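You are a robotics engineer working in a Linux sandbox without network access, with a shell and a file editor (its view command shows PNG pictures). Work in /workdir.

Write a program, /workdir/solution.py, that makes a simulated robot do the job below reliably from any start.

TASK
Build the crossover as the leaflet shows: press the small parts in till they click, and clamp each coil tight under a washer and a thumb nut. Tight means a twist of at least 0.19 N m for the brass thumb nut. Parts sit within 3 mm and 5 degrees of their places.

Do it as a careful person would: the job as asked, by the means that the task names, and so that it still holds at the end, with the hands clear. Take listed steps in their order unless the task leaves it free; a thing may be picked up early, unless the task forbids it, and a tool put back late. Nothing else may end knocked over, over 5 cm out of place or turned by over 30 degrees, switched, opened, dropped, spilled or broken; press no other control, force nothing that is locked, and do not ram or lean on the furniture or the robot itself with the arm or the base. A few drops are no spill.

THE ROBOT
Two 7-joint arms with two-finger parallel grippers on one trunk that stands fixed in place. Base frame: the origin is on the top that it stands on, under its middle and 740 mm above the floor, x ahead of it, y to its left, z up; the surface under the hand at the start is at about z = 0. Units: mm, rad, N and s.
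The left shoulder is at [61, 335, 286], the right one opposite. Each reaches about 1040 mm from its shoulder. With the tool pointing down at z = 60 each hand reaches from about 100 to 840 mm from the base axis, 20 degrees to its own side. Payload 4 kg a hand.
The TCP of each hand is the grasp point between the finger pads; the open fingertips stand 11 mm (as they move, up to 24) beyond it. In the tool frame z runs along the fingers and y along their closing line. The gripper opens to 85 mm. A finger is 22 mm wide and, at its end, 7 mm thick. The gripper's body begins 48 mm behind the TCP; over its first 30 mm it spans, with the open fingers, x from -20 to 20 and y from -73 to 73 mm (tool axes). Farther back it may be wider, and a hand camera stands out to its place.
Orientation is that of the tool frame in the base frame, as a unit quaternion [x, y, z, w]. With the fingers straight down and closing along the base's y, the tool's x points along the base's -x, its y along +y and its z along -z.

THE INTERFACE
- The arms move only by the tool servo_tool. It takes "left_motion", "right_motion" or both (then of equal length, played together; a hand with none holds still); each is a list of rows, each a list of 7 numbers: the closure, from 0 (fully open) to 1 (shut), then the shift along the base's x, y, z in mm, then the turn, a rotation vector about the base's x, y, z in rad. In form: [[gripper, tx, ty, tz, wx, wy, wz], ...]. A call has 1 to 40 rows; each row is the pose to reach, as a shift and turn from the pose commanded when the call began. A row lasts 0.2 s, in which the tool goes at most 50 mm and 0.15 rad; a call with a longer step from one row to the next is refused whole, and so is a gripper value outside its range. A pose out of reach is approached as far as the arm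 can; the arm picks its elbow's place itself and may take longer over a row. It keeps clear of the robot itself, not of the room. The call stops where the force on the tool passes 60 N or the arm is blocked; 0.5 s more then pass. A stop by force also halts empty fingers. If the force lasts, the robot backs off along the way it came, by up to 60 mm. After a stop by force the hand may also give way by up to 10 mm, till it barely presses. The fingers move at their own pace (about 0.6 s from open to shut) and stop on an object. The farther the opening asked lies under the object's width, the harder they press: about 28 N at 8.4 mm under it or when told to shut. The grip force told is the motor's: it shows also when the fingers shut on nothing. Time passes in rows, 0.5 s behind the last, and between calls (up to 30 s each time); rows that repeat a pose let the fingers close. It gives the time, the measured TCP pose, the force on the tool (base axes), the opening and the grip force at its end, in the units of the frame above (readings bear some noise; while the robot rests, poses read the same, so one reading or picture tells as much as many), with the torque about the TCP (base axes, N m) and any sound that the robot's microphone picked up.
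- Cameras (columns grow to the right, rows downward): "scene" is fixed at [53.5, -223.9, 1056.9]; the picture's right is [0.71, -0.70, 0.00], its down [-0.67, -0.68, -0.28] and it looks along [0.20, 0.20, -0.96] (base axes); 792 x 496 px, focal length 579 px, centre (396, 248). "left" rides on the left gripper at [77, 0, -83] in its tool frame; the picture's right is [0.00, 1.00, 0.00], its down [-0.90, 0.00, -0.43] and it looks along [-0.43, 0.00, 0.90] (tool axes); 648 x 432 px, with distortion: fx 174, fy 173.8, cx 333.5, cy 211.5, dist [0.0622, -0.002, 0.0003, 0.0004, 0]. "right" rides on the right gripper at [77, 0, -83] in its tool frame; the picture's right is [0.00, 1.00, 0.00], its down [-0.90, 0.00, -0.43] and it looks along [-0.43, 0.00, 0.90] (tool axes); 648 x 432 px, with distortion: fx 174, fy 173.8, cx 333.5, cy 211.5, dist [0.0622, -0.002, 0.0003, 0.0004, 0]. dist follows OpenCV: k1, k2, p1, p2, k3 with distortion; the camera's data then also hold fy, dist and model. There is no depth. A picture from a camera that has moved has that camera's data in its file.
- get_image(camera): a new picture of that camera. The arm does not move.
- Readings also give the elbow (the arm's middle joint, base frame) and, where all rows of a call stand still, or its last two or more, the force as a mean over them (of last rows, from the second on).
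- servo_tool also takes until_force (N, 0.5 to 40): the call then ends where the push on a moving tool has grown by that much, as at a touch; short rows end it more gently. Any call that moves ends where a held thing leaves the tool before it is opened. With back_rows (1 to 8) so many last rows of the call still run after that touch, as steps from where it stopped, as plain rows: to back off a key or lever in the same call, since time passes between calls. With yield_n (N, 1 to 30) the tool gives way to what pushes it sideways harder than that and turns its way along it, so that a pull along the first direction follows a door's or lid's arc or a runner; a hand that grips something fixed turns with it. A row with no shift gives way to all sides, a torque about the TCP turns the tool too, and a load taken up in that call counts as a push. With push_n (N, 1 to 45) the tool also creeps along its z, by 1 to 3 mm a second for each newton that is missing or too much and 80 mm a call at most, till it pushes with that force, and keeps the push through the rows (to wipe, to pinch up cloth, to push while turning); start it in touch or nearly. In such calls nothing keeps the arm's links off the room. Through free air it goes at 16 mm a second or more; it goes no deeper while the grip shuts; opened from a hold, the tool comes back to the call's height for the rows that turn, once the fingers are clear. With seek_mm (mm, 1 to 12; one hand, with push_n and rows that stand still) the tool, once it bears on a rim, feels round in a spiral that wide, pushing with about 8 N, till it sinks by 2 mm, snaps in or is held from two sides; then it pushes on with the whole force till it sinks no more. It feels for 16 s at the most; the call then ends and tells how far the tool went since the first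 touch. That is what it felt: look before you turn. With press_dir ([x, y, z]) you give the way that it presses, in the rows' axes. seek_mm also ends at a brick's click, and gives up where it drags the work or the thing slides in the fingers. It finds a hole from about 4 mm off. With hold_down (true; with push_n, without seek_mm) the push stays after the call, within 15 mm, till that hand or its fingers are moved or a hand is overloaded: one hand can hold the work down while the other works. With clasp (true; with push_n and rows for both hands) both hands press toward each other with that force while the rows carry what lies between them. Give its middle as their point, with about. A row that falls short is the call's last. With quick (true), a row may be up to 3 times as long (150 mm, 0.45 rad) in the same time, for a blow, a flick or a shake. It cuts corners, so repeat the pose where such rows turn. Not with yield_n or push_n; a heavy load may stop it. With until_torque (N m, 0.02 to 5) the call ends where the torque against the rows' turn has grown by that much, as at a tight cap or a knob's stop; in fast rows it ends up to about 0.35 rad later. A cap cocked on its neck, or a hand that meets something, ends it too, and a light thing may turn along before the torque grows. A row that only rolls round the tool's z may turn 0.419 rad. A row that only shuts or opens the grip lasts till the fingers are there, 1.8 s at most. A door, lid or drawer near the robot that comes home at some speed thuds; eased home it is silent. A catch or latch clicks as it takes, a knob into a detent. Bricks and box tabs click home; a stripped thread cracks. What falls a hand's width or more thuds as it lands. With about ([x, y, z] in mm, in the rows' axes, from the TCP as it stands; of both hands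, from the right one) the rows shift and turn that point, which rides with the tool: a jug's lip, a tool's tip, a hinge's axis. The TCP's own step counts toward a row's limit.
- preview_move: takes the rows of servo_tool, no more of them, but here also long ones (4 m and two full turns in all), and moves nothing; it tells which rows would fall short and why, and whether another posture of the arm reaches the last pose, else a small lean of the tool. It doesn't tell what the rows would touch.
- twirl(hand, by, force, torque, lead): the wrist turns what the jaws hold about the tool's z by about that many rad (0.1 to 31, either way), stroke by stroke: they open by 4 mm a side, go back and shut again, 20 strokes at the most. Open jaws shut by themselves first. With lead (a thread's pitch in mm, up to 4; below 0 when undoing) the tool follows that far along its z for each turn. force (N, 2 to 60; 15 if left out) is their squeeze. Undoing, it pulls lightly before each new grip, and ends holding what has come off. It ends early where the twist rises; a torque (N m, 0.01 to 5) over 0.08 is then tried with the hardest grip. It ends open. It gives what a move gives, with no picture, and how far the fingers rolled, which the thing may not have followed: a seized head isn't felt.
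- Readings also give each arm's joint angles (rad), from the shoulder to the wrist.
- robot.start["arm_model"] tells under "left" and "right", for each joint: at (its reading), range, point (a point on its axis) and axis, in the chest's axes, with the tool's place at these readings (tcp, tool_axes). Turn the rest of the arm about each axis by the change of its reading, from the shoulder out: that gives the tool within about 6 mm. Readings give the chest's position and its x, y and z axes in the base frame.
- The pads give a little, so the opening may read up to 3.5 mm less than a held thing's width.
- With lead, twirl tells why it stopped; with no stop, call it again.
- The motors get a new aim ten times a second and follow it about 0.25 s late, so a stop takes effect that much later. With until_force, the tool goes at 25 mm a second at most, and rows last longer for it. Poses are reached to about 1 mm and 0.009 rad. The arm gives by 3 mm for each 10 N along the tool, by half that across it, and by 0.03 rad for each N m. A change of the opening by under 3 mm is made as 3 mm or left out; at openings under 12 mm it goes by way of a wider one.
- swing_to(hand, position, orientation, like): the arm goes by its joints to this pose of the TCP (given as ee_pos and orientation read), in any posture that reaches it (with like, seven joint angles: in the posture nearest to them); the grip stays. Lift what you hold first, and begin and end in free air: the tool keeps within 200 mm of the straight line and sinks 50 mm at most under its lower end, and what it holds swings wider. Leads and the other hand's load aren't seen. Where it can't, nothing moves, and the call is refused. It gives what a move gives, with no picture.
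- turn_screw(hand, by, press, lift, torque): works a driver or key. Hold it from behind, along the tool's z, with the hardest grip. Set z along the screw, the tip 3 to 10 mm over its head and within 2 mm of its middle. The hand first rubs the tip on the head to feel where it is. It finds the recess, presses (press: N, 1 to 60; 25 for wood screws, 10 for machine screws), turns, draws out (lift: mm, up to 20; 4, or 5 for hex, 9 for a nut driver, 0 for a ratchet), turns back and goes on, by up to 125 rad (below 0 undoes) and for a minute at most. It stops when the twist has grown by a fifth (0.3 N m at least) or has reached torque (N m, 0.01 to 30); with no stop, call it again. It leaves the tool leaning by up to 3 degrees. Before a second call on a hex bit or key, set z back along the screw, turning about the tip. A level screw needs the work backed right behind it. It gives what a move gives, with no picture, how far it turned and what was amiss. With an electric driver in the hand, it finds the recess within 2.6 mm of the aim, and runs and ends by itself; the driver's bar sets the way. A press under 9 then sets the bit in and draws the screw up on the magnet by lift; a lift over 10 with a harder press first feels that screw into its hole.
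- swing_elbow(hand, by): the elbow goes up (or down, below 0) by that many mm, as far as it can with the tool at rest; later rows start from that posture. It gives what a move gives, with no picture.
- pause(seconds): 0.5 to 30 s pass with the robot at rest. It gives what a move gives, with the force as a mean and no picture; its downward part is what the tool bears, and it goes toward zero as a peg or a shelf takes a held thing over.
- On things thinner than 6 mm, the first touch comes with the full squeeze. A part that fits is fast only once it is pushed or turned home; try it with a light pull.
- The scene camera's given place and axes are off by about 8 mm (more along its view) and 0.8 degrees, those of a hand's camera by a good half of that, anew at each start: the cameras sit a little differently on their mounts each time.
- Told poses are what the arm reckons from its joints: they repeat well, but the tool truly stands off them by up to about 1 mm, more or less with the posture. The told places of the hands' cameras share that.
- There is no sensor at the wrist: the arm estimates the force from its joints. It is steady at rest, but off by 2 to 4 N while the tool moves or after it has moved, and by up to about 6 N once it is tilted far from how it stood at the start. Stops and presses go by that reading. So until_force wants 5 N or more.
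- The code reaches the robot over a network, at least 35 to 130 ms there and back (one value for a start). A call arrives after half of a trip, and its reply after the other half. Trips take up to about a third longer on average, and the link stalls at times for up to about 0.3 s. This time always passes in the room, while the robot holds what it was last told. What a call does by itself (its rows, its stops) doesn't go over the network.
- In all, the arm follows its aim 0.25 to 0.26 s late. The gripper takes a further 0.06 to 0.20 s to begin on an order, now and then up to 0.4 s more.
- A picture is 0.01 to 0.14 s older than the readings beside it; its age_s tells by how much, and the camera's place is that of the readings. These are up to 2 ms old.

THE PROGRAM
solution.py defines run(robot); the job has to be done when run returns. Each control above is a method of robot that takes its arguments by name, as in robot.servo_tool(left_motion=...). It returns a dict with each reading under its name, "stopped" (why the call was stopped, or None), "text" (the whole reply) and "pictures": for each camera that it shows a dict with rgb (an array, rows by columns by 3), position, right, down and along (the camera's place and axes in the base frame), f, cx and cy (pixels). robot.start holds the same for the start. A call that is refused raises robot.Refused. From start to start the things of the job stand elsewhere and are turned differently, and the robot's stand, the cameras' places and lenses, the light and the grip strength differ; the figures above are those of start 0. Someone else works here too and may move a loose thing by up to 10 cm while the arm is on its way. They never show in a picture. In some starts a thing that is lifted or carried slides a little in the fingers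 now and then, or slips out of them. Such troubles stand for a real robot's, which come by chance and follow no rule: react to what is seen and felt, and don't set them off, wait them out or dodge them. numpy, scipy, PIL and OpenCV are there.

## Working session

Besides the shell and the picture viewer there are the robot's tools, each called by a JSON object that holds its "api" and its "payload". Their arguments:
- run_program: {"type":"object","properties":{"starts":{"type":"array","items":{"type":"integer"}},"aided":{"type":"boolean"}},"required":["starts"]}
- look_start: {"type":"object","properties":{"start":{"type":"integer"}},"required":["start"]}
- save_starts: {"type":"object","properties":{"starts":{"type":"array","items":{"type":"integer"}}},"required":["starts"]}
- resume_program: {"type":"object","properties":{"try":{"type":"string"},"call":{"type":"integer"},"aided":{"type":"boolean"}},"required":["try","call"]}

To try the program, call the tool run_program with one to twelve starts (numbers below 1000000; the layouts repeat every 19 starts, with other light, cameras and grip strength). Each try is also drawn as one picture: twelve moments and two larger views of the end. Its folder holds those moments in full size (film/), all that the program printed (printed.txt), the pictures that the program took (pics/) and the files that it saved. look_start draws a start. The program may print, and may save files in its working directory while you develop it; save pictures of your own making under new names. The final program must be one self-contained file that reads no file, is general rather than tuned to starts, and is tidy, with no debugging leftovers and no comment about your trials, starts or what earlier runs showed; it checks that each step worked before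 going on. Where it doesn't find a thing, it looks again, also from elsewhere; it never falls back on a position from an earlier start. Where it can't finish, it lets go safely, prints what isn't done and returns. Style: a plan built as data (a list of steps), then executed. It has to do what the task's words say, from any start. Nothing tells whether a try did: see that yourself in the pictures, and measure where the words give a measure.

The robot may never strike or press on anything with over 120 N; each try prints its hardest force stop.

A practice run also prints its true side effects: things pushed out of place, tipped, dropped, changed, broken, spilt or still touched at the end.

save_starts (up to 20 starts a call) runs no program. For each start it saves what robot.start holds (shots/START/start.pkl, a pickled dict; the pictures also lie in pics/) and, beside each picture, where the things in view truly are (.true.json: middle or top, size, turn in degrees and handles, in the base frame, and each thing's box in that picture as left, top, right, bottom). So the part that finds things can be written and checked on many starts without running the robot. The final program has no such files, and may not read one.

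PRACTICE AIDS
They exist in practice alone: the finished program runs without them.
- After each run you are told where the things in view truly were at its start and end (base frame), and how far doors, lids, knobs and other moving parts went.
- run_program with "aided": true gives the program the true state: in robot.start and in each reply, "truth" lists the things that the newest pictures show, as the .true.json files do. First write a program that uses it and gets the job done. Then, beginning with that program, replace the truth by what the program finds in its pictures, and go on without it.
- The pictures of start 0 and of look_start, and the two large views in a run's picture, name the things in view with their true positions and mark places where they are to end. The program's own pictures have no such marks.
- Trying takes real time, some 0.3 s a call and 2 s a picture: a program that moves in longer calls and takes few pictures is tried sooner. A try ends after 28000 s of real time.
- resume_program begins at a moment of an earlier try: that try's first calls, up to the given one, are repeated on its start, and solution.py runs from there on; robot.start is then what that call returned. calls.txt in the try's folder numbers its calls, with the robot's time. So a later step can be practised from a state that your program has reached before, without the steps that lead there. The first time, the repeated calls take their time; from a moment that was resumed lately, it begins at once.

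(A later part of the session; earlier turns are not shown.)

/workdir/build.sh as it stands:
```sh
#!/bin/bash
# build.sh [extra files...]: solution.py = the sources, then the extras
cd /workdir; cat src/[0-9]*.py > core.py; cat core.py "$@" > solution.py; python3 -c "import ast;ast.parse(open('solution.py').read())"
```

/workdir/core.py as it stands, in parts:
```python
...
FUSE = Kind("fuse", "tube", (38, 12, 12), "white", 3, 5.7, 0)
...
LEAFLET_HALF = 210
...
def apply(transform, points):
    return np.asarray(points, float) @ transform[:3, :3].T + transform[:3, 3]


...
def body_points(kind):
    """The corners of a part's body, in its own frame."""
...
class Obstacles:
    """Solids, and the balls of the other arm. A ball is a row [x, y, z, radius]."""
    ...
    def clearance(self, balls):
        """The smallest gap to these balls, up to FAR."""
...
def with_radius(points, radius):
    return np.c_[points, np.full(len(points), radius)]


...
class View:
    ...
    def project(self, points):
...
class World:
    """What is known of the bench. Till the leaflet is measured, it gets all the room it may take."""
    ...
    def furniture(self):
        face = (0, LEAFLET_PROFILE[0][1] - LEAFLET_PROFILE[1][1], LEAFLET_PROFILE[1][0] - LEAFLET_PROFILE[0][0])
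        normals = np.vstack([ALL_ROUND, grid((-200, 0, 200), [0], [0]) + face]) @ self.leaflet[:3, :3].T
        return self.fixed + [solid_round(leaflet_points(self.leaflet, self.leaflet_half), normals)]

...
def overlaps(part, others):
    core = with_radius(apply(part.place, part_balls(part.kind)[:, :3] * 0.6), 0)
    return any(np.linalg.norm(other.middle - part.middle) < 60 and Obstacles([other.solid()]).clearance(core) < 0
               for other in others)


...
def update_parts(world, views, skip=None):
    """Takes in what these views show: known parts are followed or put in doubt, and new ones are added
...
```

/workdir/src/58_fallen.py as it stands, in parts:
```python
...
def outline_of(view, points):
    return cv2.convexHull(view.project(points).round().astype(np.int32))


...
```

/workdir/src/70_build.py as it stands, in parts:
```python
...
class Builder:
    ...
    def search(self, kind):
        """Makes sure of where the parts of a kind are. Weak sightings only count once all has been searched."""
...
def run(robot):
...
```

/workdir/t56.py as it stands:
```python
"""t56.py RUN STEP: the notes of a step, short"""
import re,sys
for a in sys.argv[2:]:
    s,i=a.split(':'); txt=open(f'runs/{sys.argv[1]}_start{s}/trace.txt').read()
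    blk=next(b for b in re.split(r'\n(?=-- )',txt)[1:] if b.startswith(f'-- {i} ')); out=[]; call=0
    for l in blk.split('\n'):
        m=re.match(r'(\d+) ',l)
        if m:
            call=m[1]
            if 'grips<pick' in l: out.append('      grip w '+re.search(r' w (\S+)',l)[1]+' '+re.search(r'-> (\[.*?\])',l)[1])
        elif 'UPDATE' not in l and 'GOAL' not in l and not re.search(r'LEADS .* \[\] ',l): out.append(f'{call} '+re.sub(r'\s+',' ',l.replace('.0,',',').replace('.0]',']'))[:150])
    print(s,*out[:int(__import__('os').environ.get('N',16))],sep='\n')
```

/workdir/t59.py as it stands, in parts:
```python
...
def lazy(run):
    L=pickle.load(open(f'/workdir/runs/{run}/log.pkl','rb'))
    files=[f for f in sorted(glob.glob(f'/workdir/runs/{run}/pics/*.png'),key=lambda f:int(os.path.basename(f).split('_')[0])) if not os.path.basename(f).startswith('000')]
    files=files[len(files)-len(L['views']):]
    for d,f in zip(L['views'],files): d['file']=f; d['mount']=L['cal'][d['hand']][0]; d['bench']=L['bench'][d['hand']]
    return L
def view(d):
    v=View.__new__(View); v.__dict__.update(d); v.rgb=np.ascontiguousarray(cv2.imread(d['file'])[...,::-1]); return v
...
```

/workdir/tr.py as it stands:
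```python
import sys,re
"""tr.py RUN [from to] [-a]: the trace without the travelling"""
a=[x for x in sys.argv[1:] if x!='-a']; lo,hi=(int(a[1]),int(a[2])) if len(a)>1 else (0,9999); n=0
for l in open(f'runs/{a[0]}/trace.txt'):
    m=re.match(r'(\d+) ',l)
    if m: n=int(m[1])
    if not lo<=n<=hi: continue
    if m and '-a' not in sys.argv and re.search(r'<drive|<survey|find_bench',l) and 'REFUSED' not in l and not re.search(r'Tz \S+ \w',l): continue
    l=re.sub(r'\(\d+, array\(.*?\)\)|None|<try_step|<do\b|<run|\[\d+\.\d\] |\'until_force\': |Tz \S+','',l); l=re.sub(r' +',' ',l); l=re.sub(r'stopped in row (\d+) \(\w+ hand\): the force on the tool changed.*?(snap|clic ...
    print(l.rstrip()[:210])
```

```bash
cd /workdir && grep -n "^-- 5\|^-- 6" runs/034_start82/trace.txt; python3 - <<'EOF'
import re,subprocess
t=subprocess.run('python3 tr.py 034_start82'.split(),capture_output=True,text=True).stdout
b=t[t.index('-- 5 '):t.index('-- 6 ')]
print('\n'.join(l[:170] for l in b.split('\n') if not re.search('swing|look_over|park|UPDATE|LEADS',l)))
EOF
```

```text
195:-- 5 fuse t=380 view 35 call 201
419:-- 6 terminal plug t=969 view 121 call 472
-- 5 fuse t=380 view 35 call 201
202 382.1 l rise<free_hands -> [395.1 -59.3 105.6 -3.14 0.64 -0.01] j7 -0.6 w 57.3 F [0.3, -0.4, -0.3]
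 pick right at [ 331. -251. 18.] yaw/tilt [-2.89 0. ] w 12 gap 2.8 rank 2.7 rest
209 396.1 r go<pick<make_move -> [ 325.9 -253.2 67.3 -2.88 0. -0. ] j7 -0.0 w 25.9 F [-0.6, 1.1, 1.1]
210 398.1 r feel_to<pick {10} -> [ 326.9 -252.8 39.3 -2.88 0. -0. ] j7 -0.0 w 25.9 F [-1.5, 0.6, 0.2]
211 399.4 r set_opening<grips<pick -> [ 326.8 -252.8 39.3 -2.88 0. -0. ] j7 -0.0 w 12.0 F [-1.5, 0.5, 0.2]
212 400.8 r rise<pick<make_move -> [ 326.3 -253.1 76. -2.88 0. -0. ] j7 -0.0 w 12.0 F [0.4, -0.2, 0.8]
 CARRIED fuse [0. 0. 0.]
217 406.9 r go<over_seat<feel_in -> [333.2 -62.1 57.6 -1.57 0.01 0. ] j7 0.8 w 12.0 F [-0.1, 1.3, -1.3]
 GOAL fuse [333.05, -62.39, 42.69, -1.57, 0.0, 0.0]
218 408.8 r feel_to<feel_in<press_in {10} -> [333.2 -62.1 50.6 -1.57 0. 0. ] j7 0.8 w 12.0 F [-1.4, 1.6, 0.1] TOUCH
219 410.4 r feel_to<feel_in<press_in {10} -> [333.8 -62.2 49.3 -1.56 -0. 0. ] j7 0.8 w 12.0 F [-0.9, -0.5, -0.3] TOUCH
220 411.2 r go<feel_in<press_in<make_move -> [332.4 -63.6 52. -1.57 0.01 -0. ] j7 0.8 w 12.0 F [-0.1, 1.9, -0.8]
221 412.4 r feel_to<feel_in<press_in {10} -> [331.9 -64.3 48.3 -1.57 0.01 -0. ] j7 0.8 w 12.0 F [-1.4, -1.0, 7.5]
222 413.3 r feel_to<feel_in<press_in<make_move -> [331.2 -65.2 48.2 -1.57 0.01 -0. ] j7 0.8 w 12.0 F [-0.5, -0.1, -0.7]
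223 414.3 r feel_to<feel_in<press_in {10} -> [331.2 -64.9 47.9 -1.57 0. 0. ] j7 0.8 w 12.0 F [-1.9, 2.6, 5.1]
224 415.1 r feel_to<feel_in<press_in<make_move -> [330.5 -65.7 47.8 -1.57 0.01 -0. ] j7 0.8 w 12.0 F [-0.5, 1.2, -0.2]
225 416.1 r set_opening<let_go<press_in<make_move -> [330.5 -65.7 47.8 -1.57 0.01 -0. ] j7 0.8 w 20.8 F [-0.6, 1.3, -0.7]
226 417.3 r rise<press_in<make_move -> [330.3 -65.8 74.4 -1.57 0.02 0. ] j7 0.7 w 20.8 F [-1.7, -0.8, 0.2]
227 418.7 r go<fingertips_click<press_in<make_move -> [329.6 -65.9 75.7 -1.57 0.01 -0. ] j7 0.8 w 0.0 F [0.1, 1.5, -0.1]
228 419.5 r go<fingertips_click<press_in<make_move -> [329.4 -66. 62.3 -1.57 0.01 -0. ] j7 0.7 w 0.0 F [0.4, 0.1, 0.9]
229 422.9 r feel_to<fingertips_click<press_in {24} -> [331. -65.7 54.5 -1.57 0.01 0. ] j7 0.7 w 0.0 F [-0.2, -0.7, 2.7] TOUCH
230 426.2 r feel_to<fingertips_click<press_in {36} -> [331.1 -65.1 54.9 -1.57 -0. 0. ] j7 0.8 w 0.0 F [0.1, 0.7, 4.2] TOUCH
231 427.0 r go<fingertips_click<press_in<make_move -> [328.5 -66.5 74.5 -1.57 -0. -0. ] j7 0.8 w 0.0 F [0.0, 1.3, 0.7]
232 427.8 r go<fingertips_click<press_in<make_move -> [331.2 -65.6 75.3 -1.57 0.01 0. ] j7 0.7 w 0.0 F [-0.2, 0.9, -0.5]
233 429.1 r go<press_in<make_move -> [330.5 -66. 84. -1.57 0.02 -0. ] j7 0.7 w 20.8 F [-0.5, 2.4, -1.2]
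234 431.5 r feel_to<press_in<make_move {10} -> [330.7 -66.1 47.3 -1.57 0.02 -0. ] j7 0.7 w 20.8 F [-2.1, 0.8, 1.1]
235 432.8 r set_opening<grips<press_in<make_move -> [330.7 -66. 47.4 -1.57 0.02 -0. ] j7 0.7 w 11.5 F [-2.1, 0.8, 1.2]
TROUBLE the fuse doesn't click in
236 434.4 r rise<free_hands -> [330.4 -66.2 104.9 -1.57 0.02 -0.01] j7 0.7 w 11.5 F [-0.7, 0.7, -0.2]
239 443.8 r feel_to<lay_down<free_hands {8} -> [219.8 -99.6 33.9 -3.14 0.01 0. ] j7 -0.9 w 11.5 F [0.5, -0.5, -1.0] TOUCH
240 444.9 r set_opening<let_go<lay_down<free_hands -> [219.9 -99.6 33.9 -3.14 0.01 0. ] j7 -0.9 w 20.3 F [0.4, -0.5, -0.9]
241 446.3 r rise<lay_down<free_hands -> [ 220.2 -100.1 70.5 -3.14 0.01 0. ] j7 -0.9 w 20.3 F [0.2, -0.1, 1.3]
 INSPECT fuse 5 0.72 [ 121. -155. 6.] [-0. 0. 1.] 1s
 INSPECT fuse 5 0.00 awk [ 69. -79. 10.] [-0. 0. 1.] 1s
 INSPECT fuse 5 0.00 awk [-119. -15. 12.] [0. 0. 1.] 1s
 INSPECT fuse 5 0.00 awk [-280. 356. 32.] [-0.1 -0. 1. ] 1s
 INSPECT fuse 5 0.24 awk [ 7. -9. 18.] [-0. -0. 1.] 1s
 INSPECT fuse 5 0.00 awk [-59. -14. 18.] [0. 0. 1.] 1s
 INSPECT fuse 1 0.00 awk [ 44. -428. 52.] [-1. 0. -0.2] 0s
 INSPECT fuse 5 0.27 awk [-12. 32. 18.] [0. 0. 1.] 1s
 INSPECT fuse 5 0.00 awk [ -3. -59. 51.] [-0.3 0. 1. ] 1s
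 INSPECT fuse 5 0.00 awk [ 8. -80. 12.] [-0. 0. 1.] 1s
 INSPECT fuse 5 0.19 awk [-81. -49. 31.] [-1. -0. -0.] 1s
 pick right at [ 235. -101. 6.] yaw/tilt [-3.11 0. ] w 12 gap 7.0 rank 4.9 rest
456 943.4 r go<pick<make_move -> [ 235.4 -102.1 55.6 -3.12 0. 0. ] j7 -0.9 w 25.6 F [-1.4, 0.8, 1.4]
457 945.5 r feel_to<pick {10} -> [ 235.1 -102.5 27.5 -3.12 0. -0. ] j7 -0.9 w 25.6 F [-0.9, 1.8, 1.5]
458 946.7 r set_opening<grips<pick -> [ 235. -102.6 27.4 -3.11 0. -0. ] j7 -0.9 w 12.0 F [-1.4, 1.2, 1.3]
459 948.1 r rise<pick<make_move -> [ 235.2 -102.5 63.9 -3.11 0. -0. ] j7 -0.9 w 12.0 F [-0.3, 0.9, 1.2]
 CARRIED fuse [0. 0. 0.]
464 956.7 r go<over_seat<feel_in -> [333.3 -62.4 57.5 -1.57 0.01 -0. ] j7 0.8 w 12.0 F [-1.7, 1.2, 1.1]
 GOAL fuse [333.05, -62.72, 42.79, -1.57, 0.0, 0.0]
465 958.6 r feel_to<feel_in<press_in {10} -> [333. -62.6 50.3 -1.57 0.01 -0. ] j7 0.8 w 12.0 F [-1.2, 0.2, 1.2] TOUCH
466 959.9 r feel_to<feel_in<press_in {10} -> [332. -62.4 47.2 -1.56 0. -0. ] j7 0.8 w 12.0 F [-2.7, 2.2, 4.8]
467 960.7 r feel_to<feel_in<press_in<make_move -> [331.9 -62.4 47.2 -1.57 0. -0. ] j7 0.8 w 12.0 F [-0.9, 1.7, 0.4]
468 961.7 r set_opening<let_go<press_in<make_move -> [331.9 -62.5 47.1 -1.56 0. -0. ] j7 0.8 w 20.8 F [-0.7, 0.9, 0.0]
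469 962.9 r rise<press_in<make_move -> [332. -62.7 73.2 -1.57 0. 0. ] j7 0.8 w 20.8 F [0.0, 1.8, -0.6]
470 964.2 r go<fingertips_click<press_in<make_move -> [332. -62.7 75.6 -1.57 0. -0. ] j7 0.8 w 0.0 F [1.4, 0.9, 1.6]
471 965.1 r go<fingertips_click<press_in<make_move -> [331.8 -62.8 62. -1.57 0. -0. ] j7 0.8 w 0.0 F [-0.6, 1.2, 1.4]
472 969.1 r feel_to<fingertips_click<press_in {24} -> [332.9 -61.6 51.3 -1.57 0. -0. ] j7 0.8 w 0.0 F [-0.6, -0.1, 2.8] TOUCH snap {'stopped in row 17 (right hand)': "the
```

```bash
cd /workdir && grep INSPECT runs/03[2-4]*/trace.txt | python3 -c "
import sys,re
rows=[]
for l in sys.stdin:
    m=re.match(r'runs/(\S+)/trace.txt:\s+INSPECT (\D+) (\d) (\S+) (.*)',l)
    if 0.42<float(m[4])<0.9: rows.append((float(m[4]),m[1],m[2],m[3],re.sub(r'\s+',' ',m[5])[:75]))
for r in sorted(rows): print(*r)
"; N=30 python3 t56.py 034 88:5 | cut -c1-140
```

```text
0.44 033_start74 resistor 5  [ 217. -169. 6.] [ 0. -0. 1.] true[-108.3 -83.4 -15. ] tilt 90 2s
0.45 033_start70 washer 1 awk [573. 286. 32.] [-0.9 -0. 0.4] true[-659.4 -189. -75.2] tilt 0 0s
0.46 033_start74 large coil 5  [141. 20. 13.] [-0. -0. 1.] true[-0.4 -2.5 -8.1] tilt 19 1s
0.46 033_start74 resistor 5  [ 215. -172. 6.] [ 0. -0. 1.] true[-133. -302.5 -35.4] tilt 0 2s
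0.47 033_start70 washer 1 awk [422. 346. 42.] [-0.9 0. 0.4] true[-580.6 -46.4 -55.8] tilt 0 0s
0.47 033_start74 resistor 5  [ 215. -172. 6.] [-0. 0. 1.] true[-134.7 -301.9 -34.7] tilt 0 2s
0.48 033_start74 resistor 5  [ 214. -172. 6.] [ 0. -0. 1.] true[-133.5 -301.8 -35. ] tilt 0 2s
0.49 033_start75 fuse 4  [ 33. -445. 19.] [-1. -0. 0.] true[ 27. 137.2 758.8] tilt 76 1s
0.52 033_start72 small coil 5 awk [-116. -64. 21.] [0. 0. 1.] true[-0.8 -0.2 -0.1] tilt 0 1s
0.6 033_start73 large coil 5 awk [-40. -62. 25.] [0. 0. 1.] true[-0.3 0.1 -0. ] tilt 0 1s
0.66 033_start74 thumb nut 5 awk [-1. 11. 24.] [-0.1 -0. -1. ] true[0. 0.4 0.6] tilt 180 1s
0.66 033_start74 yellow capacitor 4  [ 48. -281. 10.] [0. 0. 1.] true[ 0.2 -0.5 0. ] tilt 99 0s
0.67 033_start70 small coil 5 awk [ 41. -39. 21.] [-0. -0. 1.] true[-0.1 0.3 -0. ] tilt 0 1s
0.67 033_start72 large coil 5 awk [-94. 77. 24.] [-0. 0. 1.] true[ 0.1 -0.6 0. ] tilt 0 1s
0.67 033_start74 yellow capacitor 4  [ 48. -282. 10.] [-0. 0. 1.] true[-0. -0.3 -0. ] tilt 99 0s
0.68 033_start70 washer 5 awk [ 47. -420. 52.] [-1. 0. 0.1] true[145. 432.2 27.5] tilt 0 1s
0.68 033_start74 washer 5 awk [ 6. 131. 13.] [-0.9 0. 0.4] true[1.4 1.8 0.9] tilt 135 1s
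0.68 033_start74 yellow capacitor 4  [ 48. -281. 10.] [-0. -0. 1.] true[ 0.1 -0.3 0. ] tilt 99 0s
0.68 033_start74 yellow capacitor 4  [ 48. -282. 10.] [-0. -0. 1.] true[-0.2 -0.5 -0. ] tilt 99 0s
0.69 033_start74 large coil 5  [ 79. -168. 13.] [ 0. -0. 1.] true[ 0.6 -0.2 0.1] tilt 0 1s
0.69 033_start74 yellow capacitor 4  [ 48. -281. 10.] [-0. -0. 1.] true[ 0.2 -0.1 0. ] tilt 99 1s
0.69 033_start75 large coil 5  [ 119. -170. 13.] [-0. -0. 1.] true[0.4 0.2 0. ] tilt 0 1s
0.71 033_start74 yellow capacitor 4  [ 48. -282. 10.] [ 0. -0. 1.] true[-0. -0.3 -0. ] tilt 99 1s
0.72 033_start74 small coil 5 awk [-150. 65. 15.] [ 0.3 -0. 0.9] true[ 0.1 -0.4 -0.8] tilt 19 1s
0.72 033_start75 large coil 5 awk [54. 75. 25.] [-0. 0. 1.] true[-0.3 0.9 -0. ] tilt 0 1s
0.72 034_start82 fuse 5  [ 121. -155. 6.] [-0. 0. 1.] None 1s
0.73 033_start72 small coil 5  [ -80. -169. 9.] [0. 0. 1.] true[-0.2 -0.6 -0. ] tilt 0 1s
0.73 033_start74 thumb nut 5  [ 40. -130. 7.] [0. 0. 1.] true[ 0.2 0.7 -0.5] tilt 0 1s
0.73 033_start74 thumb nut 5 awk [-1. 11. 24.] [-0.1 0. -1. ] true[-0.3 0.1 0.6] tilt 180 1s
0.73 033_start74 yellow capacitor 4  [ 48. -281. 10.] [0. 0. 1.] true[ 0.1 -0. 0. ] tilt 99 1s
0.74 033_start74 yellow capacitor 4  [ 48. -281. 10.] [-0. -0. 1.] true[ 0.1 -0.1 0. ] tilt 99 1s
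0.74 033_start75 fuse 5  [ 140. -173. 6.] [-0. 0. -1.] true[0.3 0.4 0. ] tilt 39 1s
0.77 033_start71 large coil 5 awk [-81. 79. 24.] [ 0. -0. 1.] true[-0.5 0.7 -0. ] tilt 0 1s
0.77 033_start73 small coil 5 awk [-38. -22. 33.] [-1. -0. -0.] true[-0.4 -0.4 -0. ] tilt 90 1s
0.77 033_start73 small coil 5 awk [-38. -23. 33.] [-1. 0. -0.] true[ 0.1 -0.8 0. ] tilt 90 1s
0.77 033_start74 large coil 5 awk [137. 22. 20.] [ 0.4 -0. 0.9] true[ 0.6 0.4 -1.1] tilt 21 1s
0.78 033_start74 large coil 5 awk [139. 21. 19.] [-0.3 -0. 0.9] true[ 0.3 -0.4 -1.3] tilt 19 1s
0.79 033_start74 fuse 2  [-315. -237. 6.] [0. 0. 1.] true[-0.7 0.5 -0.1] tilt 149 0s
0.8 033_start74 small coil 5  [-239. 70. 10.] [-0. 0. 1.] true[ 0. -0.5 0. ] tilt 0 1s
0.81 033_start72 large coil 5  [-200. 29. 12.] [-0. -0. 1.] true[-0.2 0.1 -0. ] tilt 0 1s
0.81 033_start72 large coil 5  [-200. 30. 12.] [ 0. -0. 1.] true[-0. 0.4 -0. ] tilt 0 1s
0.81 033_start72 thumb nut 5  [ -1. -160. 7.] [-0. 0. -1.] true[-0.5 -0.9 -0.6] tilt 180 1s
0.81 033_start75 terminal plug 5 awk [ 53. -32. 28.] [ 0.1 -0. 1. ] true[-2.3 3.5 -2.6] tilt 58 2s
0.82 033_start74 large coil 5 awk [139. 21. 19.] [0.4 0. 0.9] true[ 0.4 -0.6 -1.3] tilt 19 1s
0.83 033_start74 thumb nut 5 awk [-35. 82. 19.] [0. 0. 1.] true[ 0.2 -0.1 -0.5] tilt 0 1s
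0.83 034_start88 fuse 5  [392. 121. 6.] [ 0. -0. -1.] None 1s
0.84 033_start73 fuse 5  [ 17. 138. 6.] [0. 0. 1.] true[ 0.1 -0.7 0. ] tilt 27 1s
0.85 033_start70 small coil 5  [ 39. -130. 9.] [0. 0. 1.] true[-0.1 -0. -0. ] tilt 0 1s
0.85 033_start71 large coil 5  [ 40. -170. 12.] [0. 0. 1.] true[0.4 0.3 0. ] tilt 0 1s
0.85 033_start73 fuse 5  [315. -50. 18.] [-0. -0. 1.] true[-0.4 0. -0. ] tilt 0 1s
0.85 033_start74 large coil 5 awk [102. 22. 37.] [-0.7 -0. 0.8] true[ 0.5 0.4 -2.1] tilt 42 1s
0.87 033_start74 terminal plug 4  [-265. -142. 7.] [0. 1. 0.] true[ 0. -0.4 -0.5] tilt 90 1s
0.88 033_start71 thumb nut 5 awk [-106. 3. 19.] [ 0. 0. -1.] true[ 0.1 0.2 -0.5] tilt 180 1s
0.88 033_start71 thumb nut 5 awk [-106. 3. 19.] [-0. 0. -1.] true[-0.1 0.3 -0.5] tilt 180 1s
0.88 033_start75 washer 5  [ 40. -130. 4.] [-0. 0. 1.] true[-0.4 -0.4 -0. ] tilt 0 0s
0.89 033_start71 thumb nut 5 awk [-101. 1. 19.] [ 0. -0. -1.] true[-0.1 1. -0.5] tilt 180 1s
0.89 033_start71 thumb nut 5 awk [-106. 3. 19.] [-0. -0. -1.] true[ 0.3 0.3 -0.5] tilt 180 1s
0.89 033_start72 thumb nut 5  [-164. -29. 7.] [-0. 0. 1.] true[-0.8 -0.7 -0.6] tilt 0 1s
88
0 -- 5 fuse t=457 view 36 call 221
222  pick right at [470. 21. 6.] yaw/tilt [-2.37 -1.04] w 38 gap 2.8 rank -2.1 rest [ 198. -114.]
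      grip w 0.0 [455.4    9.6   27.5   -2.36  -1.04   0.  ]
231 TROUBLE the fingers didn't get the fuse squarely
244  LEADS fuse [[392, 120, 6], [9, 35, 18]] 4s
254  INSPECT fuse 5 0.83 [392. 121. 6.] [ 0. -0. -1.] None 1s
264  INSPECT fuse 5 0.00 awk [-0. 31. 11.] [-0. -0. 1.] None 1s
275  LEADS fuse [[56, -78, 18], [56, -78, 18], [71, -63, 29], [75, -64, 18]] 4s
288  INSPECT fuse 5 0.00 awk [ 72. -81. 12.] [-0. -0. 1.] None 1s
298  INSPECT fuse 5 0.21 awk [ 85. -64. 18.] [-0. -0. -1.] None 1s
318  LEADS fuse [[-14, -37, 37]] 3s
328  INSPECT fuse 5 0.21 awk [-10. -11. 18.] [ 0. -0. -1.] None 1s
341  LEADS fuse [[4, -1, 42], [5, -1, 42], [392, 120, 6], [70, 5, 18]] 3s
351  INSPECT fuse 5 0.00 awk [ -9. -10. 12.] [-0.1 -0. 1. ] None 1s
361  INSPECT fuse 5 0.19 awk [87. 17. 18.] [ 0. -0. 1.] None 1s
371  LEADS fuse [[392, 121, 6], [242, 195, 39]] 1s
383  INSPECT fuse 5 0.00 awk [219. 200. 24.] [-0.4 -0. 0.9] None 1s
394  LEADS fuse [[-330, 344, 55]] 3s
396  INSPECT fuse 4 0.00 awk [-334. 365. 28.] [0.2 0. 1. ] None 1s
407  LEADS fuse [[393, 121, 6]] 3s
407  pick right at [ 625. -183. 6.] yaw/tilt [-1.65 0. ] w 12 gap 7.0 rank 4.9 rest None
      grip w 12.1 [ 625.4  -182.6    27.5    -1.64    0.     -0.  ]
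419  CARRIED fuse [0. 0. 0.] None
```

```bash
cd /workdir && sed -n 120,262p src/57_parts.py; cat t59.py | head -40
```

```text
                       for move in moves])
    span = int(4 * reach * np.abs(shifts).sum(axis=0).max().clip(0, 40)) + 16
    line = pixels[:, None] + across[:, None] * np.arange(-span, span + 1)[:, None] / 4
    shade = np.sqrt(sum(view.sample(line + k * along[:, None]) for k in (-0.8, 0, 0.8)) / 3)
    shade = cv2.GaussianBlur(shade, (9, 1), 1.5)
    colour = view.share_of(kind.colour, line)

    def beside(values, by):
        return np.roll(values, by, axis=1), np.roll(values, -by, axis=1)

    step = np.linalg.norm(np.subtract(*beside(shade, 2)), axis=2)
    step = step / (step + 1.0)
    evidence = 2 * (step - cv2.GaussianBlur(step, (33, 1), 8))
    inside, outside = beside(cv2.blur(colour, (9, 1)), 6)
    evidence += 0.7 * (inside - outside) * (sorts == "outline")[:, None]
    contrasts = [shade - side for side in (shade, *beside(shade, 7))]
    ridge = np.linalg.norm(np.median(contrasts, axis=0), axis=2)
    evidence = np.where((sorts == "pin")[:, None], 3 * ridge / (ridge + 0.6) - 1, evidence)
    clear = cv2.erode(view.sample(line, view.open_mask), np.ones((1, 13), np.uint8))
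    return lengths * clear[:, span], shifts, evidence * clear


def fit_part(views, kind, place, moves):
    """Moves a part, by up to these moves in its own frame, till its lines match; gives the score and the place."""
    moves = np.array(moves, float)
    tries = grid(*[np.linspace(-1, 1, {1: 21, 2: 15, 3: 11, 4: 7}.get(len(moves), 5))] * len(moves))
    for reach in (1, 0.3, 0.1):
        total, weight = np.zeros(len(tries)), 1e-6
        for view in views:
            weights, shifts, evidence = line_evidence(view, kind, place, moves, reach)
            index = np.clip(4 * reach * tries @ shifts + evidence.shape[1] / 2, 0, evidence.shape[1] - 1).astype(int)
            total += evidence[np.arange(len(weights)), index] @ weights
            weight += weights.sum()
        place = place @ nudge(reach * tries[total.argmax()] @ moves)
    return total.max() / weight, place


def moves_of(kind, axes, shifts, turns):
    """Shifts along and turns about these axes in a part's frame, without those that wouldn't show."""
    moves = [np.r_[by * axis, 0, 0, 0] for axis, by in zip(axes, shifts) if by]
    return moves + [np.r_[0, 0, 0, by * axis] for axis, by in zip(axes, turns)
                    if by and abs(axis @ round_axis(kind)) < 0.9]


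def best_views(views, kind, place, hidden):
    """The few views that show a part at this place best."""
    corners, ranked = apply(place, body_points(kind)), []
    for view in views:
        way = view.eye - place[:3, 3]
        share, detail = view.sample(view.project(corners)[None], view.open_mask).mean(), way[2] / (way @ way)
        central = -unit(way) @ (view.tool @ view.mount)[:3, 2] > 0.6
        if central and share > 0.6 and detail > 1 / 650 and hidden.in_sight(view.eye, place[None, :3, 3] + 8 * UP)[0]:
            ranked.append((share ** 3 * detail, view))
    ranked.sort(key=lambda pair: -pair[0])
    return [view for rank, view in ranked[:3] if rank > 0.3 * ranked[0][0]]


def guesses(world, views, kinds):
    """Where the plan view shows the colour and the outline of a part that lies the usual way: rough parts."""
    ground, names = world.ground(PLAN_STEP), sorted({kind.colour for kind in kinds})
    plans = {z: plan_view(views, ground + z * UP, names, world.screens()) for z in (10, 22)}
    for kind in kinds:
        half = np.abs(lying_turn(kind)) @ kind.size / 2

        def outside(points):
            if kind.shape == "disc":
                return np.linalg.norm(points, axis=2) - half[0]
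            return (np.abs(points) - half)[..., :2].max(axis=2)

        plan = plans[10 if half[2] < 10 else 22][kind.colour]
        yaws = np.arange(1 if kind.shape == "disc" else 12) * np.pi / 12
        scores, yaws = match_shape(plan, np.hypot(*half[:2]), outside, yaws)
        peaks = (scores > 0.35) & (scores == cv2.dilate(scores, np.ones((11, 11), np.uint8)))
        for point, yaw in zip(ground[peaks], yaws[peaks]):
            for flip in (0, np.pi) if kind.pitch else [0]:
                turn = world.board[:3, :3] @ spin(UP, yaw + flip) @ lying_turn(kind)
                yield Part(kind, frame(point + half[2] * UP, turn))


def sliding(kind, place, shift, turn=0.0):
    """The moves of a part that stays on what it lies on."""
    return moves_of(kind, place[:3, :3], (shift, shift, 0), (0, 0, turn))


def sight(views, part, hidden):
    """The score and the place of the best fit near a part's place; None if no view shows that place.
    The views may disagree by the little that the arms misjudge."""
    views = best_views(views, part.kind, part.place, hidden)
    if not views:
        return None
    place = fit_part(views, part.kind, part.place, sliding(part.kind, part.place, 6, 0.2))[1]
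    scores = [fit_part([view], part.kind, place, sliding(part.kind, place, 2))[0] for view in views]
    return np.average(scores, weights=(3, 2, 1)[:len(views)]), place


def overlaps(part, others):
    core = with_radius(apply(part.place, part_balls(part.kind)[:, :3] * 0.6), 0)
    return any(np.linalg.norm(other.middle - part.middle) < 60 and Obstacles([other.solid()]).clearance(core) < 0
               for other in others)


def best_reading(found, kinds):
    """From scored parts that may overlap, those that together explain the most, at most one for each wanted kind."""
    sites = []
    for score, part in sorted(found, key=lambda pair: -pair[0]):
        site = next((site for site in sites if overlaps(part, [site[0][1]])), None)
        if site is None:
            sites.append(site := [])
        site.append((score, part))
    # A fuse's outline also fits on a resistor, but not the other way round.
    sites = [[pair for pair in site if pair[1].kind != FUSE or all(part.kind != RESISTOR for _, part in site)]
             for site in sites]
    table = [[next((pair for pair in site if pair[1].kind == kind), (0, None)) for site in sites] for kind in kinds]
    gains = np.array([[max(0, score - 0.2) for score, _ in row] for row in table]).reshape(len(kinds), len(sites))
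    return [table[row][column][1] for row, column in zip(*linear_sum_assignment(-gains)) if gains[row, column]]


def update_parts(world, views, skip=None):
    """Takes in what these views show: known parts are followed or put in doubt, and new ones are added
    that lie the usual way beside the board. No new parts are looked for of the colour to skip."""
    hidden, found = world.screens(), []

    def in_the_open(part):
        return hidden.clearance(with_radius([part.middle], 0)) > 2 and not world.on_board(part.middle)

    for part in world.loose():
        seen = None if part.awkward else sight(views, part, hidden)
        if seen is None:
            found.append(Sighting(DOUBTED if part.doubted else UNSEEN, part))
        elif seen[0] > STILL_THERE:
            part.place, part.doubted = seen[1], False
            found.append(Sighting(seen[0] + 0.04, part))
        else:
            part.doubted = True
            found.append(Sighting(DOUBTED, part))
    for part in guesses(world, views, dict.fromkeys(step.kind for step in PLAN if step.kind.colour != skip)):
        seen = in_the_open(part) and sight(views, part, hidden)
        if seen and seen[0] > SEEN:
            leans = np.ptp(world.support(apply(seen[1], 0.8 * body_points(part.kind)))) > 0
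            found.append(Sighting(seen[0], Part(part.kind, seen[1], awkward=leans, doubted=leans)))
    world.parts = [part for part in world.parts if part.fitting]
    world.parts += best_reading(found, list(world.missing().elements()))

"""collects the stress drops of a batch: the views after each drop, the known parts and the truth"""
from dev import *
import re
def lazy(run):
    L=pickle.load(open(f'/workdir/runs/{run}/log.pkl','rb'))
    files=[f for f in sorted(glob.glob(f'/workdir/runs/{run}/pics/*.png'),key=lambda f:int(os.path.basename(f).split('_')[0])) if not os.path.basename(f).startswith('000')]
    files=files[len(files)-len(L['views']):]
    for d,f in zip(L['views'],files): d['file']=f; d['mount']=L['cal'][d['hand']][0]; d['bench']=L['bench'][d['hand']]
    return L
def view(d):
    v=View.__new__(View); v.__dict__.update(d); v.rgb=np.ascontiguousarray(cv2.imread(d['file'])[...,::-1]); return v
if __name__=='__main__':
    cases=[]
    for run in sorted(os.path.basename(p) for p in glob.glob('runs/033_start*')):
        L=lazy(run); txt=open(f'runs/{run}/trace.txt').read()
        for blk in re.split(r'\n(?=-- )',txt)[1:]:
            i=int(blk.split()[1]); kind=PLAN[i].kind
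            if 'DROP' not in blk: continue
            call=int(re.search(r'\n(\d+) ',blk[blk.index('DROP'):])[1])
            D=[d for d in L['views'] if d['call']>call and d['step']==i]
            D=D[:next((k for k,d in enumerate(D) if d['caller']!='look_over'),len(D))]
            if not D: continue
            known=[(n,p,f) for n,p,f in D[0]['parts']]
            T=[o for d in D[:60] for o in (d['truth']['things'] if isinstance(d['truth'],dict) else d['truth'] or []) if kind_of(o)==kind and all(np.linalg.norm(p[:3,3]-o['centre'])>7 for n,p,f in known if n==kind.name)]
            if not T: print(run,i,'no truth'); continue
            o=T[0]; P=np.array(o['centre'])
            eye=lambda d:(d['tool']@d['mount'])[:3,3]
            near=[]
            for d in sorted(D[:40],key=lambda d:np.linalg.norm((eye(d)-P)[:2])+.5*eye(d)[2]):
                if all(np.linalg.norm(eye(d)-eye(e))>30 for e in near): near.append(d)
            cases.append(dict(run=run,step=i,first=D[:5],near=near[:5],known=known,truth=o,board=L['cal']['left'][1],leaflet=L['leaflet']))
            print(run[-2:],i,kind.name,apply(inverse(L['cal']['left'][1]),P).round(),o['tilt'],int(np.linalg.norm((eye(near[0])-P)[:2])))
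    pickle.dump(cases,open('drops.pkl','wb'))
```

```bash
cd /workdir && cat > t67.py <<'EOF'
from t59 import *
L=lazy('034_start88')
V=[d for d in L['views'] if d['step']==5][:1]
print([(d['call'],d['caller'],d['hand']) for d in V])
d=V[0]; v=view(d); img=v.rgb.copy()
P=[p for n,p,f in d['parts'] if n=='fuse'][0]
cv2.polylines(img,[outline_of(v,apply(P,body_points(FUSE)))],True,(255,0,255),1)
S=[e for e in L['views'] if e['step'] is None and e['caller']=='look_over']
S.sort(key=lambda e:np.linalg.norm(((e['tool']@e['mount'])[:3,3]-(625,-183,0))[:2]))
v2=view(S[0]); i2=v2.rgb.copy(); cv2.circle(i2,tuple(int(x) for x in v2.project(np.array([625.,-183,6]))),14,(255,0,255),1)
cv2.polylines(i2,[outline_of(v2,apply(P,body_points(FUSE)))],True,(255,0,255),1)
cv2.imwrite('v/g88.png',np.hstack([img,i2])[...,::-1])
print(v2.eye, L['leaflet'][:3,3], len(S))
EOF
python3 t67.py; grep -n "^SEEN\|STILL_THERE\b.*=\|DOUBTED.*=" src/*.py
```

```text
[(227, 'pick', 'right')]
[587.9  -74.86 248.59] [442.77 181.89  -0.41] 9
src/57_parts.py:6:STILL_THERE, SEEN = 0.3, 0.4  # the scores that confirm a known part and add a new one
src/57_parts.py:7:DOUBTED, UNSEEN = 0.42, 1.5  # the scores of a known part that isn't confirmed, and of one out of view
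```

View /workdir/v/g88.png

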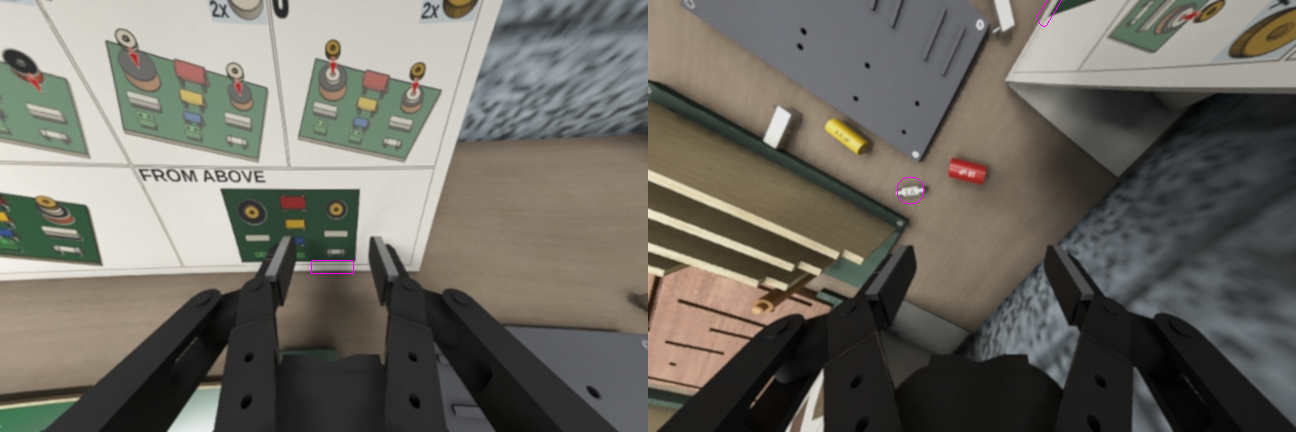

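```bash
cd /workdir && cat src/55_world.py; cat dev.py | head -40; cat p15.sh; sed -n 1,40p t15.py
```

```text
# ---------------------------------------------------------------- the bench and its parts

BENCH_TOP = np.array([[0.0, 0.0, 1.0, 0.0]])
PART_NORMALS = np.vstack([ALL_ROUND, spin(UP, np.pi / 8).dot(ring(1, 0, 8).T).T])


class Part:
    def __init__(self, kind, place, awkward=False, doubted=False):
        self.kind, self.place = kind, place
        self.awkward = awkward  # whether it lies on the board or leans on something
        self.doubted = doubted  # whether it has to be looked for before it is taken
        self.fitting = None     # where it is fitted, once it is

    @property
    def middle(self):
        return self.place[:3, 3]

    def solid(self):
        return moved_solid(solid_round(outer_points(self.kind), PART_NORMALS), self.place)


def part_balls(kind):
    points = outer_points(kind)
    points = points if kind.shape == "block" else points[::3]
    return np.vstack([with_radius(points, 0), with_radius(points * (0, 1, 1), 0), [0, 0, 0, min(kind.size) / 2]])


def leaflet_points(leaflet, half=LEAFLET_HALF):
    return apply(leaflet, [(x, y, z) for x in (-half, half) for y, z in LEAFLET_PROFILE])


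def fitting_solids(step):
    """A stud, a socket, or a clip's two cradles and two end posts."""
    (x, y, _), top = step.seat, FITTING_TOPS[step.fitting]
    length, width = np.array(step.kind.size[:2]) / 2
    if step.kind.shape == "disc":
        return [column_solid(x, y, 3.5, top)]
    if step.kind.shape == "block":
        return [box_solid(x - length, x + length, y - width, y + width, top)]
    return [box_solid(x + side * start, x + side * end, y - half, y + half, top) for side in (-1, 1)
            for start, end, half in ((length - 8.5, length - 2.5, width + 3.5), (length, length + 3, 3.5))]


class World:
    """What is known of the bench. Till the leaflet is measured, it gets all the room it may take."""

    def __init__(self, board):
        self.board, self.parts = board, []
        self.leaflet, self.leaflet_half = board @ frame((0, 195, 0)), LEAFLET_HALF + 100
        self.fixed = ROBOT_SOLIDS + [moved_solid(box_solid(*box), board) for box in BENCH_BOXES]
        self.fittings = {step.fitting: [moved_solid(solid, board) for solid in fitting_solids(step)] for step in PLAN}

    def loose(self, kind=None):
        return [part for part in self.parts if part.fitting is None and kind in (None, part.kind)]

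    def missing(self):
        return Counter(step.kind for step in PLAN) - Counter(part.kind for part in self.parts)

    def furniture(self):
        face = (0, LEAFLET_PROFILE[0][1] - LEAFLET_PROFILE[1][1], LEAFLET_PROFILE[1][0] - LEAFLET_PROFILE[0][0])
        normals = np.vstack([ALL_ROUND, grid((-200, 0, 200), [0], [0]) + face]) @ self.leaflet[:3, :3].T
        return self.fixed + [solid_round(leaflet_points(self.leaflet, self.leaflet_half), normals)]

    def solids(self, without=None, fitting=""):
        """Everything but the bench top; a part, or a fitting with what is on it, may be left out."""
        fittings = [solid for name, solids in self.fittings.items() if name != fitting for solid in solids]
        parts = [part.solid() for part in self.parts if part is not without and part.fitting != fitting]
        return self.furniture() + fittings + parts

    def screens(self):
        """What may hide a loose part from a camera."""
        return Obstacles(self.furniture() + [part.solid() for part in self.parts if part.fitting])

    def on_board(self, point):
        return np.all(np.abs(apply(inverse(self.board), point)[:2]) < BOARD_HALF)

    def support(self, points):
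        """The height of the bench, or of the board or plate on it, under each point."""
        x, y, _ = np.moveaxis(apply(inverse(self.board), points), -1, 0)
        return np.max([top * ((x0 < x) & (x < x1) & (y0 < y) & (y < y1))
                       for x0, x1, y0, y1, top in BENCH_BOXES if top <= BOARD_TOP], axis=0)

    def ground(self, step):
        """A grid of points on the work area."""
        points = plan_points(self.board, WORK_AREA[:2], WORK_AREA[2:], 0, step)
        points[..., 2] = self.support(points)
        return points
import pickle,cv2,numpy as np,json,glob,sys,os
import core
from core import *
np.set_printoptions(suppress=True,linewidth=180,precision=2)
exec(open('/workdir/xtruth.py').read())
KIND={s.kind.name:s.kind for s in PLAN}
def load(run):
    L=pickle.load(open(f'/workdir/runs/{run}/log.pkl','rb'))
    files=[f for f in sorted(glob.glob(f'/workdir/runs/{run}/pics/*.png'),key=lambda f:int(os.path.basename(f).split('_')[0])) if not os.path.basename(f).startswith('000')]
    files=files[len(files)-len(L['views']):]
    vs=[]
    for d,f in zip(L['views'],files):
        assert d['hand'] in f,(d['hand'],f)
        v=View.__new__(View); v.__dict__.update(d); v.file=f; v.rgb=np.ascontiguousarray(cv2.imread(f)[...,::-1]); v.mount=L['cal'][d['hand']][0]; v.board=L['cal'][d['hand']][1]; vs.append(v)
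    for h in ('left','right'):
        b=bench_colour([v for v in vs if v.hand==h and v.caller=='calibrate_hand'] or [v for v in vs if v.hand==h],L['cal'][h][1])
        for v in vs:
            if v.hand==h: v.bench=b
    return L,vs
def bgr(v): return np.ascontiguousarray(v.rgb[...,::-1].clip(0,255).astype(np.uint8))
def sheet(ims,cols,out='v/a.png'):
    H=max(i.shape[0] for i in ims);W=max(i.shape[1] for i in ims)
    ims=[cv2.copyMakeBorder(i,0,H-i.shape[0],0,W-i.shape[1],0) for i in ims]
    while len(ims)%cols: ims.append(np.zeros_like(ims[0]))
    cv2.imwrite(out,np.vstack([np.hstack(ims[i:i+cols]) for i in range(0,len(ims),cols)]))
def crop(v,point,half=50,sc=3,marks=(),text=''):
    c=v.project(np.array(point,float)); M=np.array([[-sc,0,sc*(c[0]+half)],[0,-sc,sc*(c[1]+half)]])
    im=cv2.warpAffine(bgr(v),M,(2*half*sc,2*half*sc),flags=cv2.INTER_CUBIC)
    for pts,col in marks:
        for p in (pts if np.shape(pts)[-1]==2 else v.project(pts)).reshape(-1,2): cv2.circle(im,tuple(int(round(x*16)) for x in M@np.r_[p,1]),12,col,-1,cv2.LINE_AA,4)
    for k,t in enumerate(text.split('\n')): cv2.putText(im,t,(2,12+13*k),0,.42,(0,255,255),1)
    return im
def ray(v,px):
    K=np.array([[v.focal[0],0,v.centre[0]],[0,v.focal[1],v.centre[1]],[0,0,1]])
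    u=cv2.undistortPointsIter(np.array([[px]],float),K,v.dist,None,None,(3,50,1e-9))[0,0]
    d=(v.tool@v.mount)[:3,:3]@np.r_[u,1]; return d/np.linalg.norm(d)
def tri(vs,pxs):
    A=np.zeros((3,3));b=np.zeros(3)
    for v,p in zip(vs,pxs):
        d=ray(v,p);M=np.eye(3)-np.outer(d,d);A+=M;b+=M@v.eye
(python3 t15.py 0 1 2 3 4 5 6 7 8 > v/c1.txt & python3 t15.py 9 10 11 12 13 14 15 16 > v/c2.txt; wait; cat v/c1.txt v/c2.txt)
from dev import *
import time
def err(s,p):
    d=inverse(p.place)@s.place; k=p.kind
    a=np.degrees(np.arccos(np.clip(abs(d[0,0]),0,1))) if k.shape=='tube' else np.degrees(np.arccos(np.clip(abs(d[2,2]),0,1))) if k.shape=='disc' else min(np.degrees(np.linalg.norm(turn_between((d@y)[:3,:3],np.eye(3)))) for y in symmetries(k))
    return s.place[:3,3]-p.middle,a
S=[]; _s=core.sight; SS=namedtuple('SS','score kind place')
def spy(*a):
    s=_s(*a)
    if s: S.append(SS(s[0],a[1].kind,s[1]))
    return s
core.sight=spy
def report(r,w,T,t):
    good=[];bad=[]; used=set(); H=Obstacles(w.furniture())
    for q in w.parts:
        sc=max([s.score for s in S if s.place is q.place],default=9)
        p=min(T,key=lambda p:np.linalg.norm(p.middle-q.middle)); d,a=err(q,p)
        if p.kind==q.kind and np.linalg.norm(d)<15:
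            used.add(id(p)); rv=max([(s.score,s.kind.name,s.place[2,:3]) for s in S if np.linalg.norm(s.place[:3,3]-p.middle)<15 and (s.kind!=q.kind or err(s,p)[1]>25)],default=(0,''),key=lambda t:t[0])
            good.append((sc,np.linalg.norm(d),a,sc-rv[0]))
            if np.linalg.norm(d)>3 or a>5 or sc<.5 or sc-rv[0]<.06: bad.append(f'   {q.kind.name} {sc:.2f} rival {rv[0]:.2f} {rv[1:]} d {d} a {a:.0f} at {p.middle}')
        else: bad.append(f'   FALSE {q.kind.name} {sc:.2f} at B{apply(inverse(w.board),q.middle).round()} near {p.kind.name} {np.linalg.norm(d):.0f}')
    bad+=[f'   MISSED {p.kind.name} {p.middle}' for p in T if id(p) not in used and p.middle[2]<70]
    gh=[s for s in S if not overlaps(Part(s.kind,s.place),w.parts) and H.clearance(np.r_[s.place[:3,3],0][None])>2]
    gh=sorted(gh,key=lambda s:-s.score)[:2]
    g=np.array(good); print(r,len(w.parts),len(S),f'{time.time()-t:.1f}s min {g[:,0].min():.2f} med {np.median(g,axis=0)} ghosts',*[f'{s.kind.name[:6]} {s.score:.2f} {apply(inverse(w.board),s.place[:3,3]).round()}' for s in gh]); print('\n'.join(bad)) if bad else 0
if __name__=='__main__':
  for r in [RUNS[int(a)] for a in sys.argv[1:]] or RUNS:
    L,vs=load(r); w=world_of(L); t=time.time(); sv=[v for v in vs if v.caller=='look_over']; S.clear()
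    w.leaflet=find_leaflet(World(w.board),[v for v in vs if v.caller in('find_bench','calibrate_hand')]); w.leaflet_half=LEAFLET_HALF+6; t=time.time()
    update_parts(w,sv); report(r,w,true_parts(sv),t); import resource; print("  MB",resource.getrusage(0).ru_maxrss>>10) if r in (RUNS[0],RUNS[9]) else 0
```

```bash
cd /workdir && ./build.sh && cat > t68.py <<'EOF'
"""first surveys: the weakest chosen parts, and the strongest ghosts, with their distance from the leaflet"""
from t59 import *
S=[]; _b=core.best_reading
def spy(found,kinds):
    S[:]=found; return _b(found,kinds)
core.best_reading=spy
for run in sys.argv[1:]:
    L=lazy(run); w=World(L['cal']['left'][1]); w.leaflet,w.leaflet_half=L['leaflet'],LEAFLET_HALF+6
    vs=[view(d) for d in L['views'] if d['step'] is None and d['caller']=='look_over'][:10]
    update_parts(w,vs); H=Obstacles(w.furniture()[-1:])
    gap=lambda p:H.clearance(with_radius([p.middle],0))
    ch=sorted([s for s in S if s.part in w.parts],key=lambda s:s.score); gh=sorted([s for s in S if s.part not in w.parts and not overlaps(s.part,w.parts)],key=lambda s:-s.score)
    f=lambda s:f'{s.part.kind.name[:7]} {s.score:.2f} g{gap(s.part):.0f}'
    print(run[-2:],len(w.parts),'| weak',*map(f,ch[:2]),'| near',*[f(s) for s in ch if gap(s.part)<30],'| fuse',*[f(s) for s in ch if s.part.kind==FUSE],'| ghosts',*map(f,gh[:3]),flush=True)
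EOF
(python3 t68.py $(cd runs; ls -d 031_*) > o0.txt 2>&1 & python3 t68.py $(cd runs; ls -d 034_*) > o1.txt 2>&1; wait; cat o0.txt o1.txt)
```

```text
54 14 | weak fuse 0.50 g60 termina 0.53 g60 | near | fuse fuse 0.50 g60 | ghosts fuse 0.44 g-2
55 14 | weak fuse 0.50 g60 thumb n 0.58 g60 | near | fuse fuse 0.50 g60 | ghosts
56 14 | weak fuse 0.55 g60 resisto 0.57 g60 | near | fuse fuse 0.55 g60 | ghosts
57 14 | weak fuse 0.53 g60 thumb n 0.57 g58 | near | fuse fuse 0.53 g60 | ghosts fuse 0.43 g-1
58 14 | weak fuse 0.57 g60 thumb n 0.59 g60 | near | fuse fuse 0.57 g60 | ghosts fuse 0.42 g-3 fuse 0.41 g-4 fuse 0.41 g-4
59 14 | weak thumb n 0.60 g60 fuse 0.60 g60 | near | fuse fuse 0.60 g60 | ghosts fuse 0.44 g-1
60 14 | weak fuse 0.56 g34 thumb n 0.58 g60 | near | fuse fuse 0.56 g34 | ghosts
61 14 | weak fuse 0.56 g60 thumb n 0.63 g60 | near | fuse fuse 0.56 g60 | ghosts
62 14 | weak thumb n 0.47 g60 thumb n 0.48 g60 | near | fuse fuse 0.52 g60 | ghosts
63 14 | weak fuse 0.45 g60 thumb n 0.47 g60 | near | fuse fuse 0.45 g60 | ghosts resisto 0.45 g60
64 14 | weak fuse 0.52 g60 resisto 0.58 g60 | near | fuse fuse 0.52 g60 | ghosts resisto 0.42 g60 resisto 0.41 g-4
65 14 | weak termina 0.55 g60 fuse 0.55 g60 | near | fuse fuse 0.55 g60 | ghosts fuse 0.46 g-3
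80 14 | weak thumb n 0.52 g60 small c 0.54 g60 | near | fuse fuse 0.54 g60 | ghosts
81 14 | weak fuse 0.53 g60 thumb n 0.63 g60 | near | fuse fuse 0.53 g60 | ghosts fuse 0.48 g60
82 14 | weak fuse 0.59 g60 thumb n 0.60 g60 | near | fuse fuse 0.59 g60 | ghosts
83 14 | weak fuse 0.49 g60 washer 0.51 g60 | near | fuse fuse 0.49 g60 | ghosts
84 14 | weak thumb n 0.44 g60 fuse 0.46 g60 | near | fuse fuse 0.46 g60 | ghosts
85 14 | weak fuse 0.53 g-1 thumb n 0.56 g60 | near fuse 0.53 g-1 | fuse fuse 0.53 g-1 | ghosts fuse 0.52 g30 fuse 0.41 g-3
86 14 | weak fuse 0.53 g60 resisto 0.57 g60 | near | fuse fuse 0.53 g60 | ghosts
87 14 | weak fuse 0.54 g60 thumb n 0.57 g60 | near | fuse fuse 0.54 g60 | ghosts fuse 0.42 g-1
88 14 | weak fuse 0.52 g-2 thumb n 0.55 g60 | near fuse 0.52 g-2 | fuse fuse 0.52 g-2 | ghosts fuse 0.47 g60 fuse 0.46 g-3 fuse 0.42 g-3
89 14 | weak fuse 0.49 g60 thumb n 0.54 g60 | near | fuse fuse 0.49 g60 | ghosts
90 14 | weak thumb n 0.56 g60 thumb n 0.60 g60 | near | fuse fuse 0.60 g60 | ghosts fuse 0.41 g-0
91 14 | weak red cap 0.46 g60 fuse 0.56 g60 | near | fuse fuse 0.56 g60 | ghosts fuse 0.48 g-3
```

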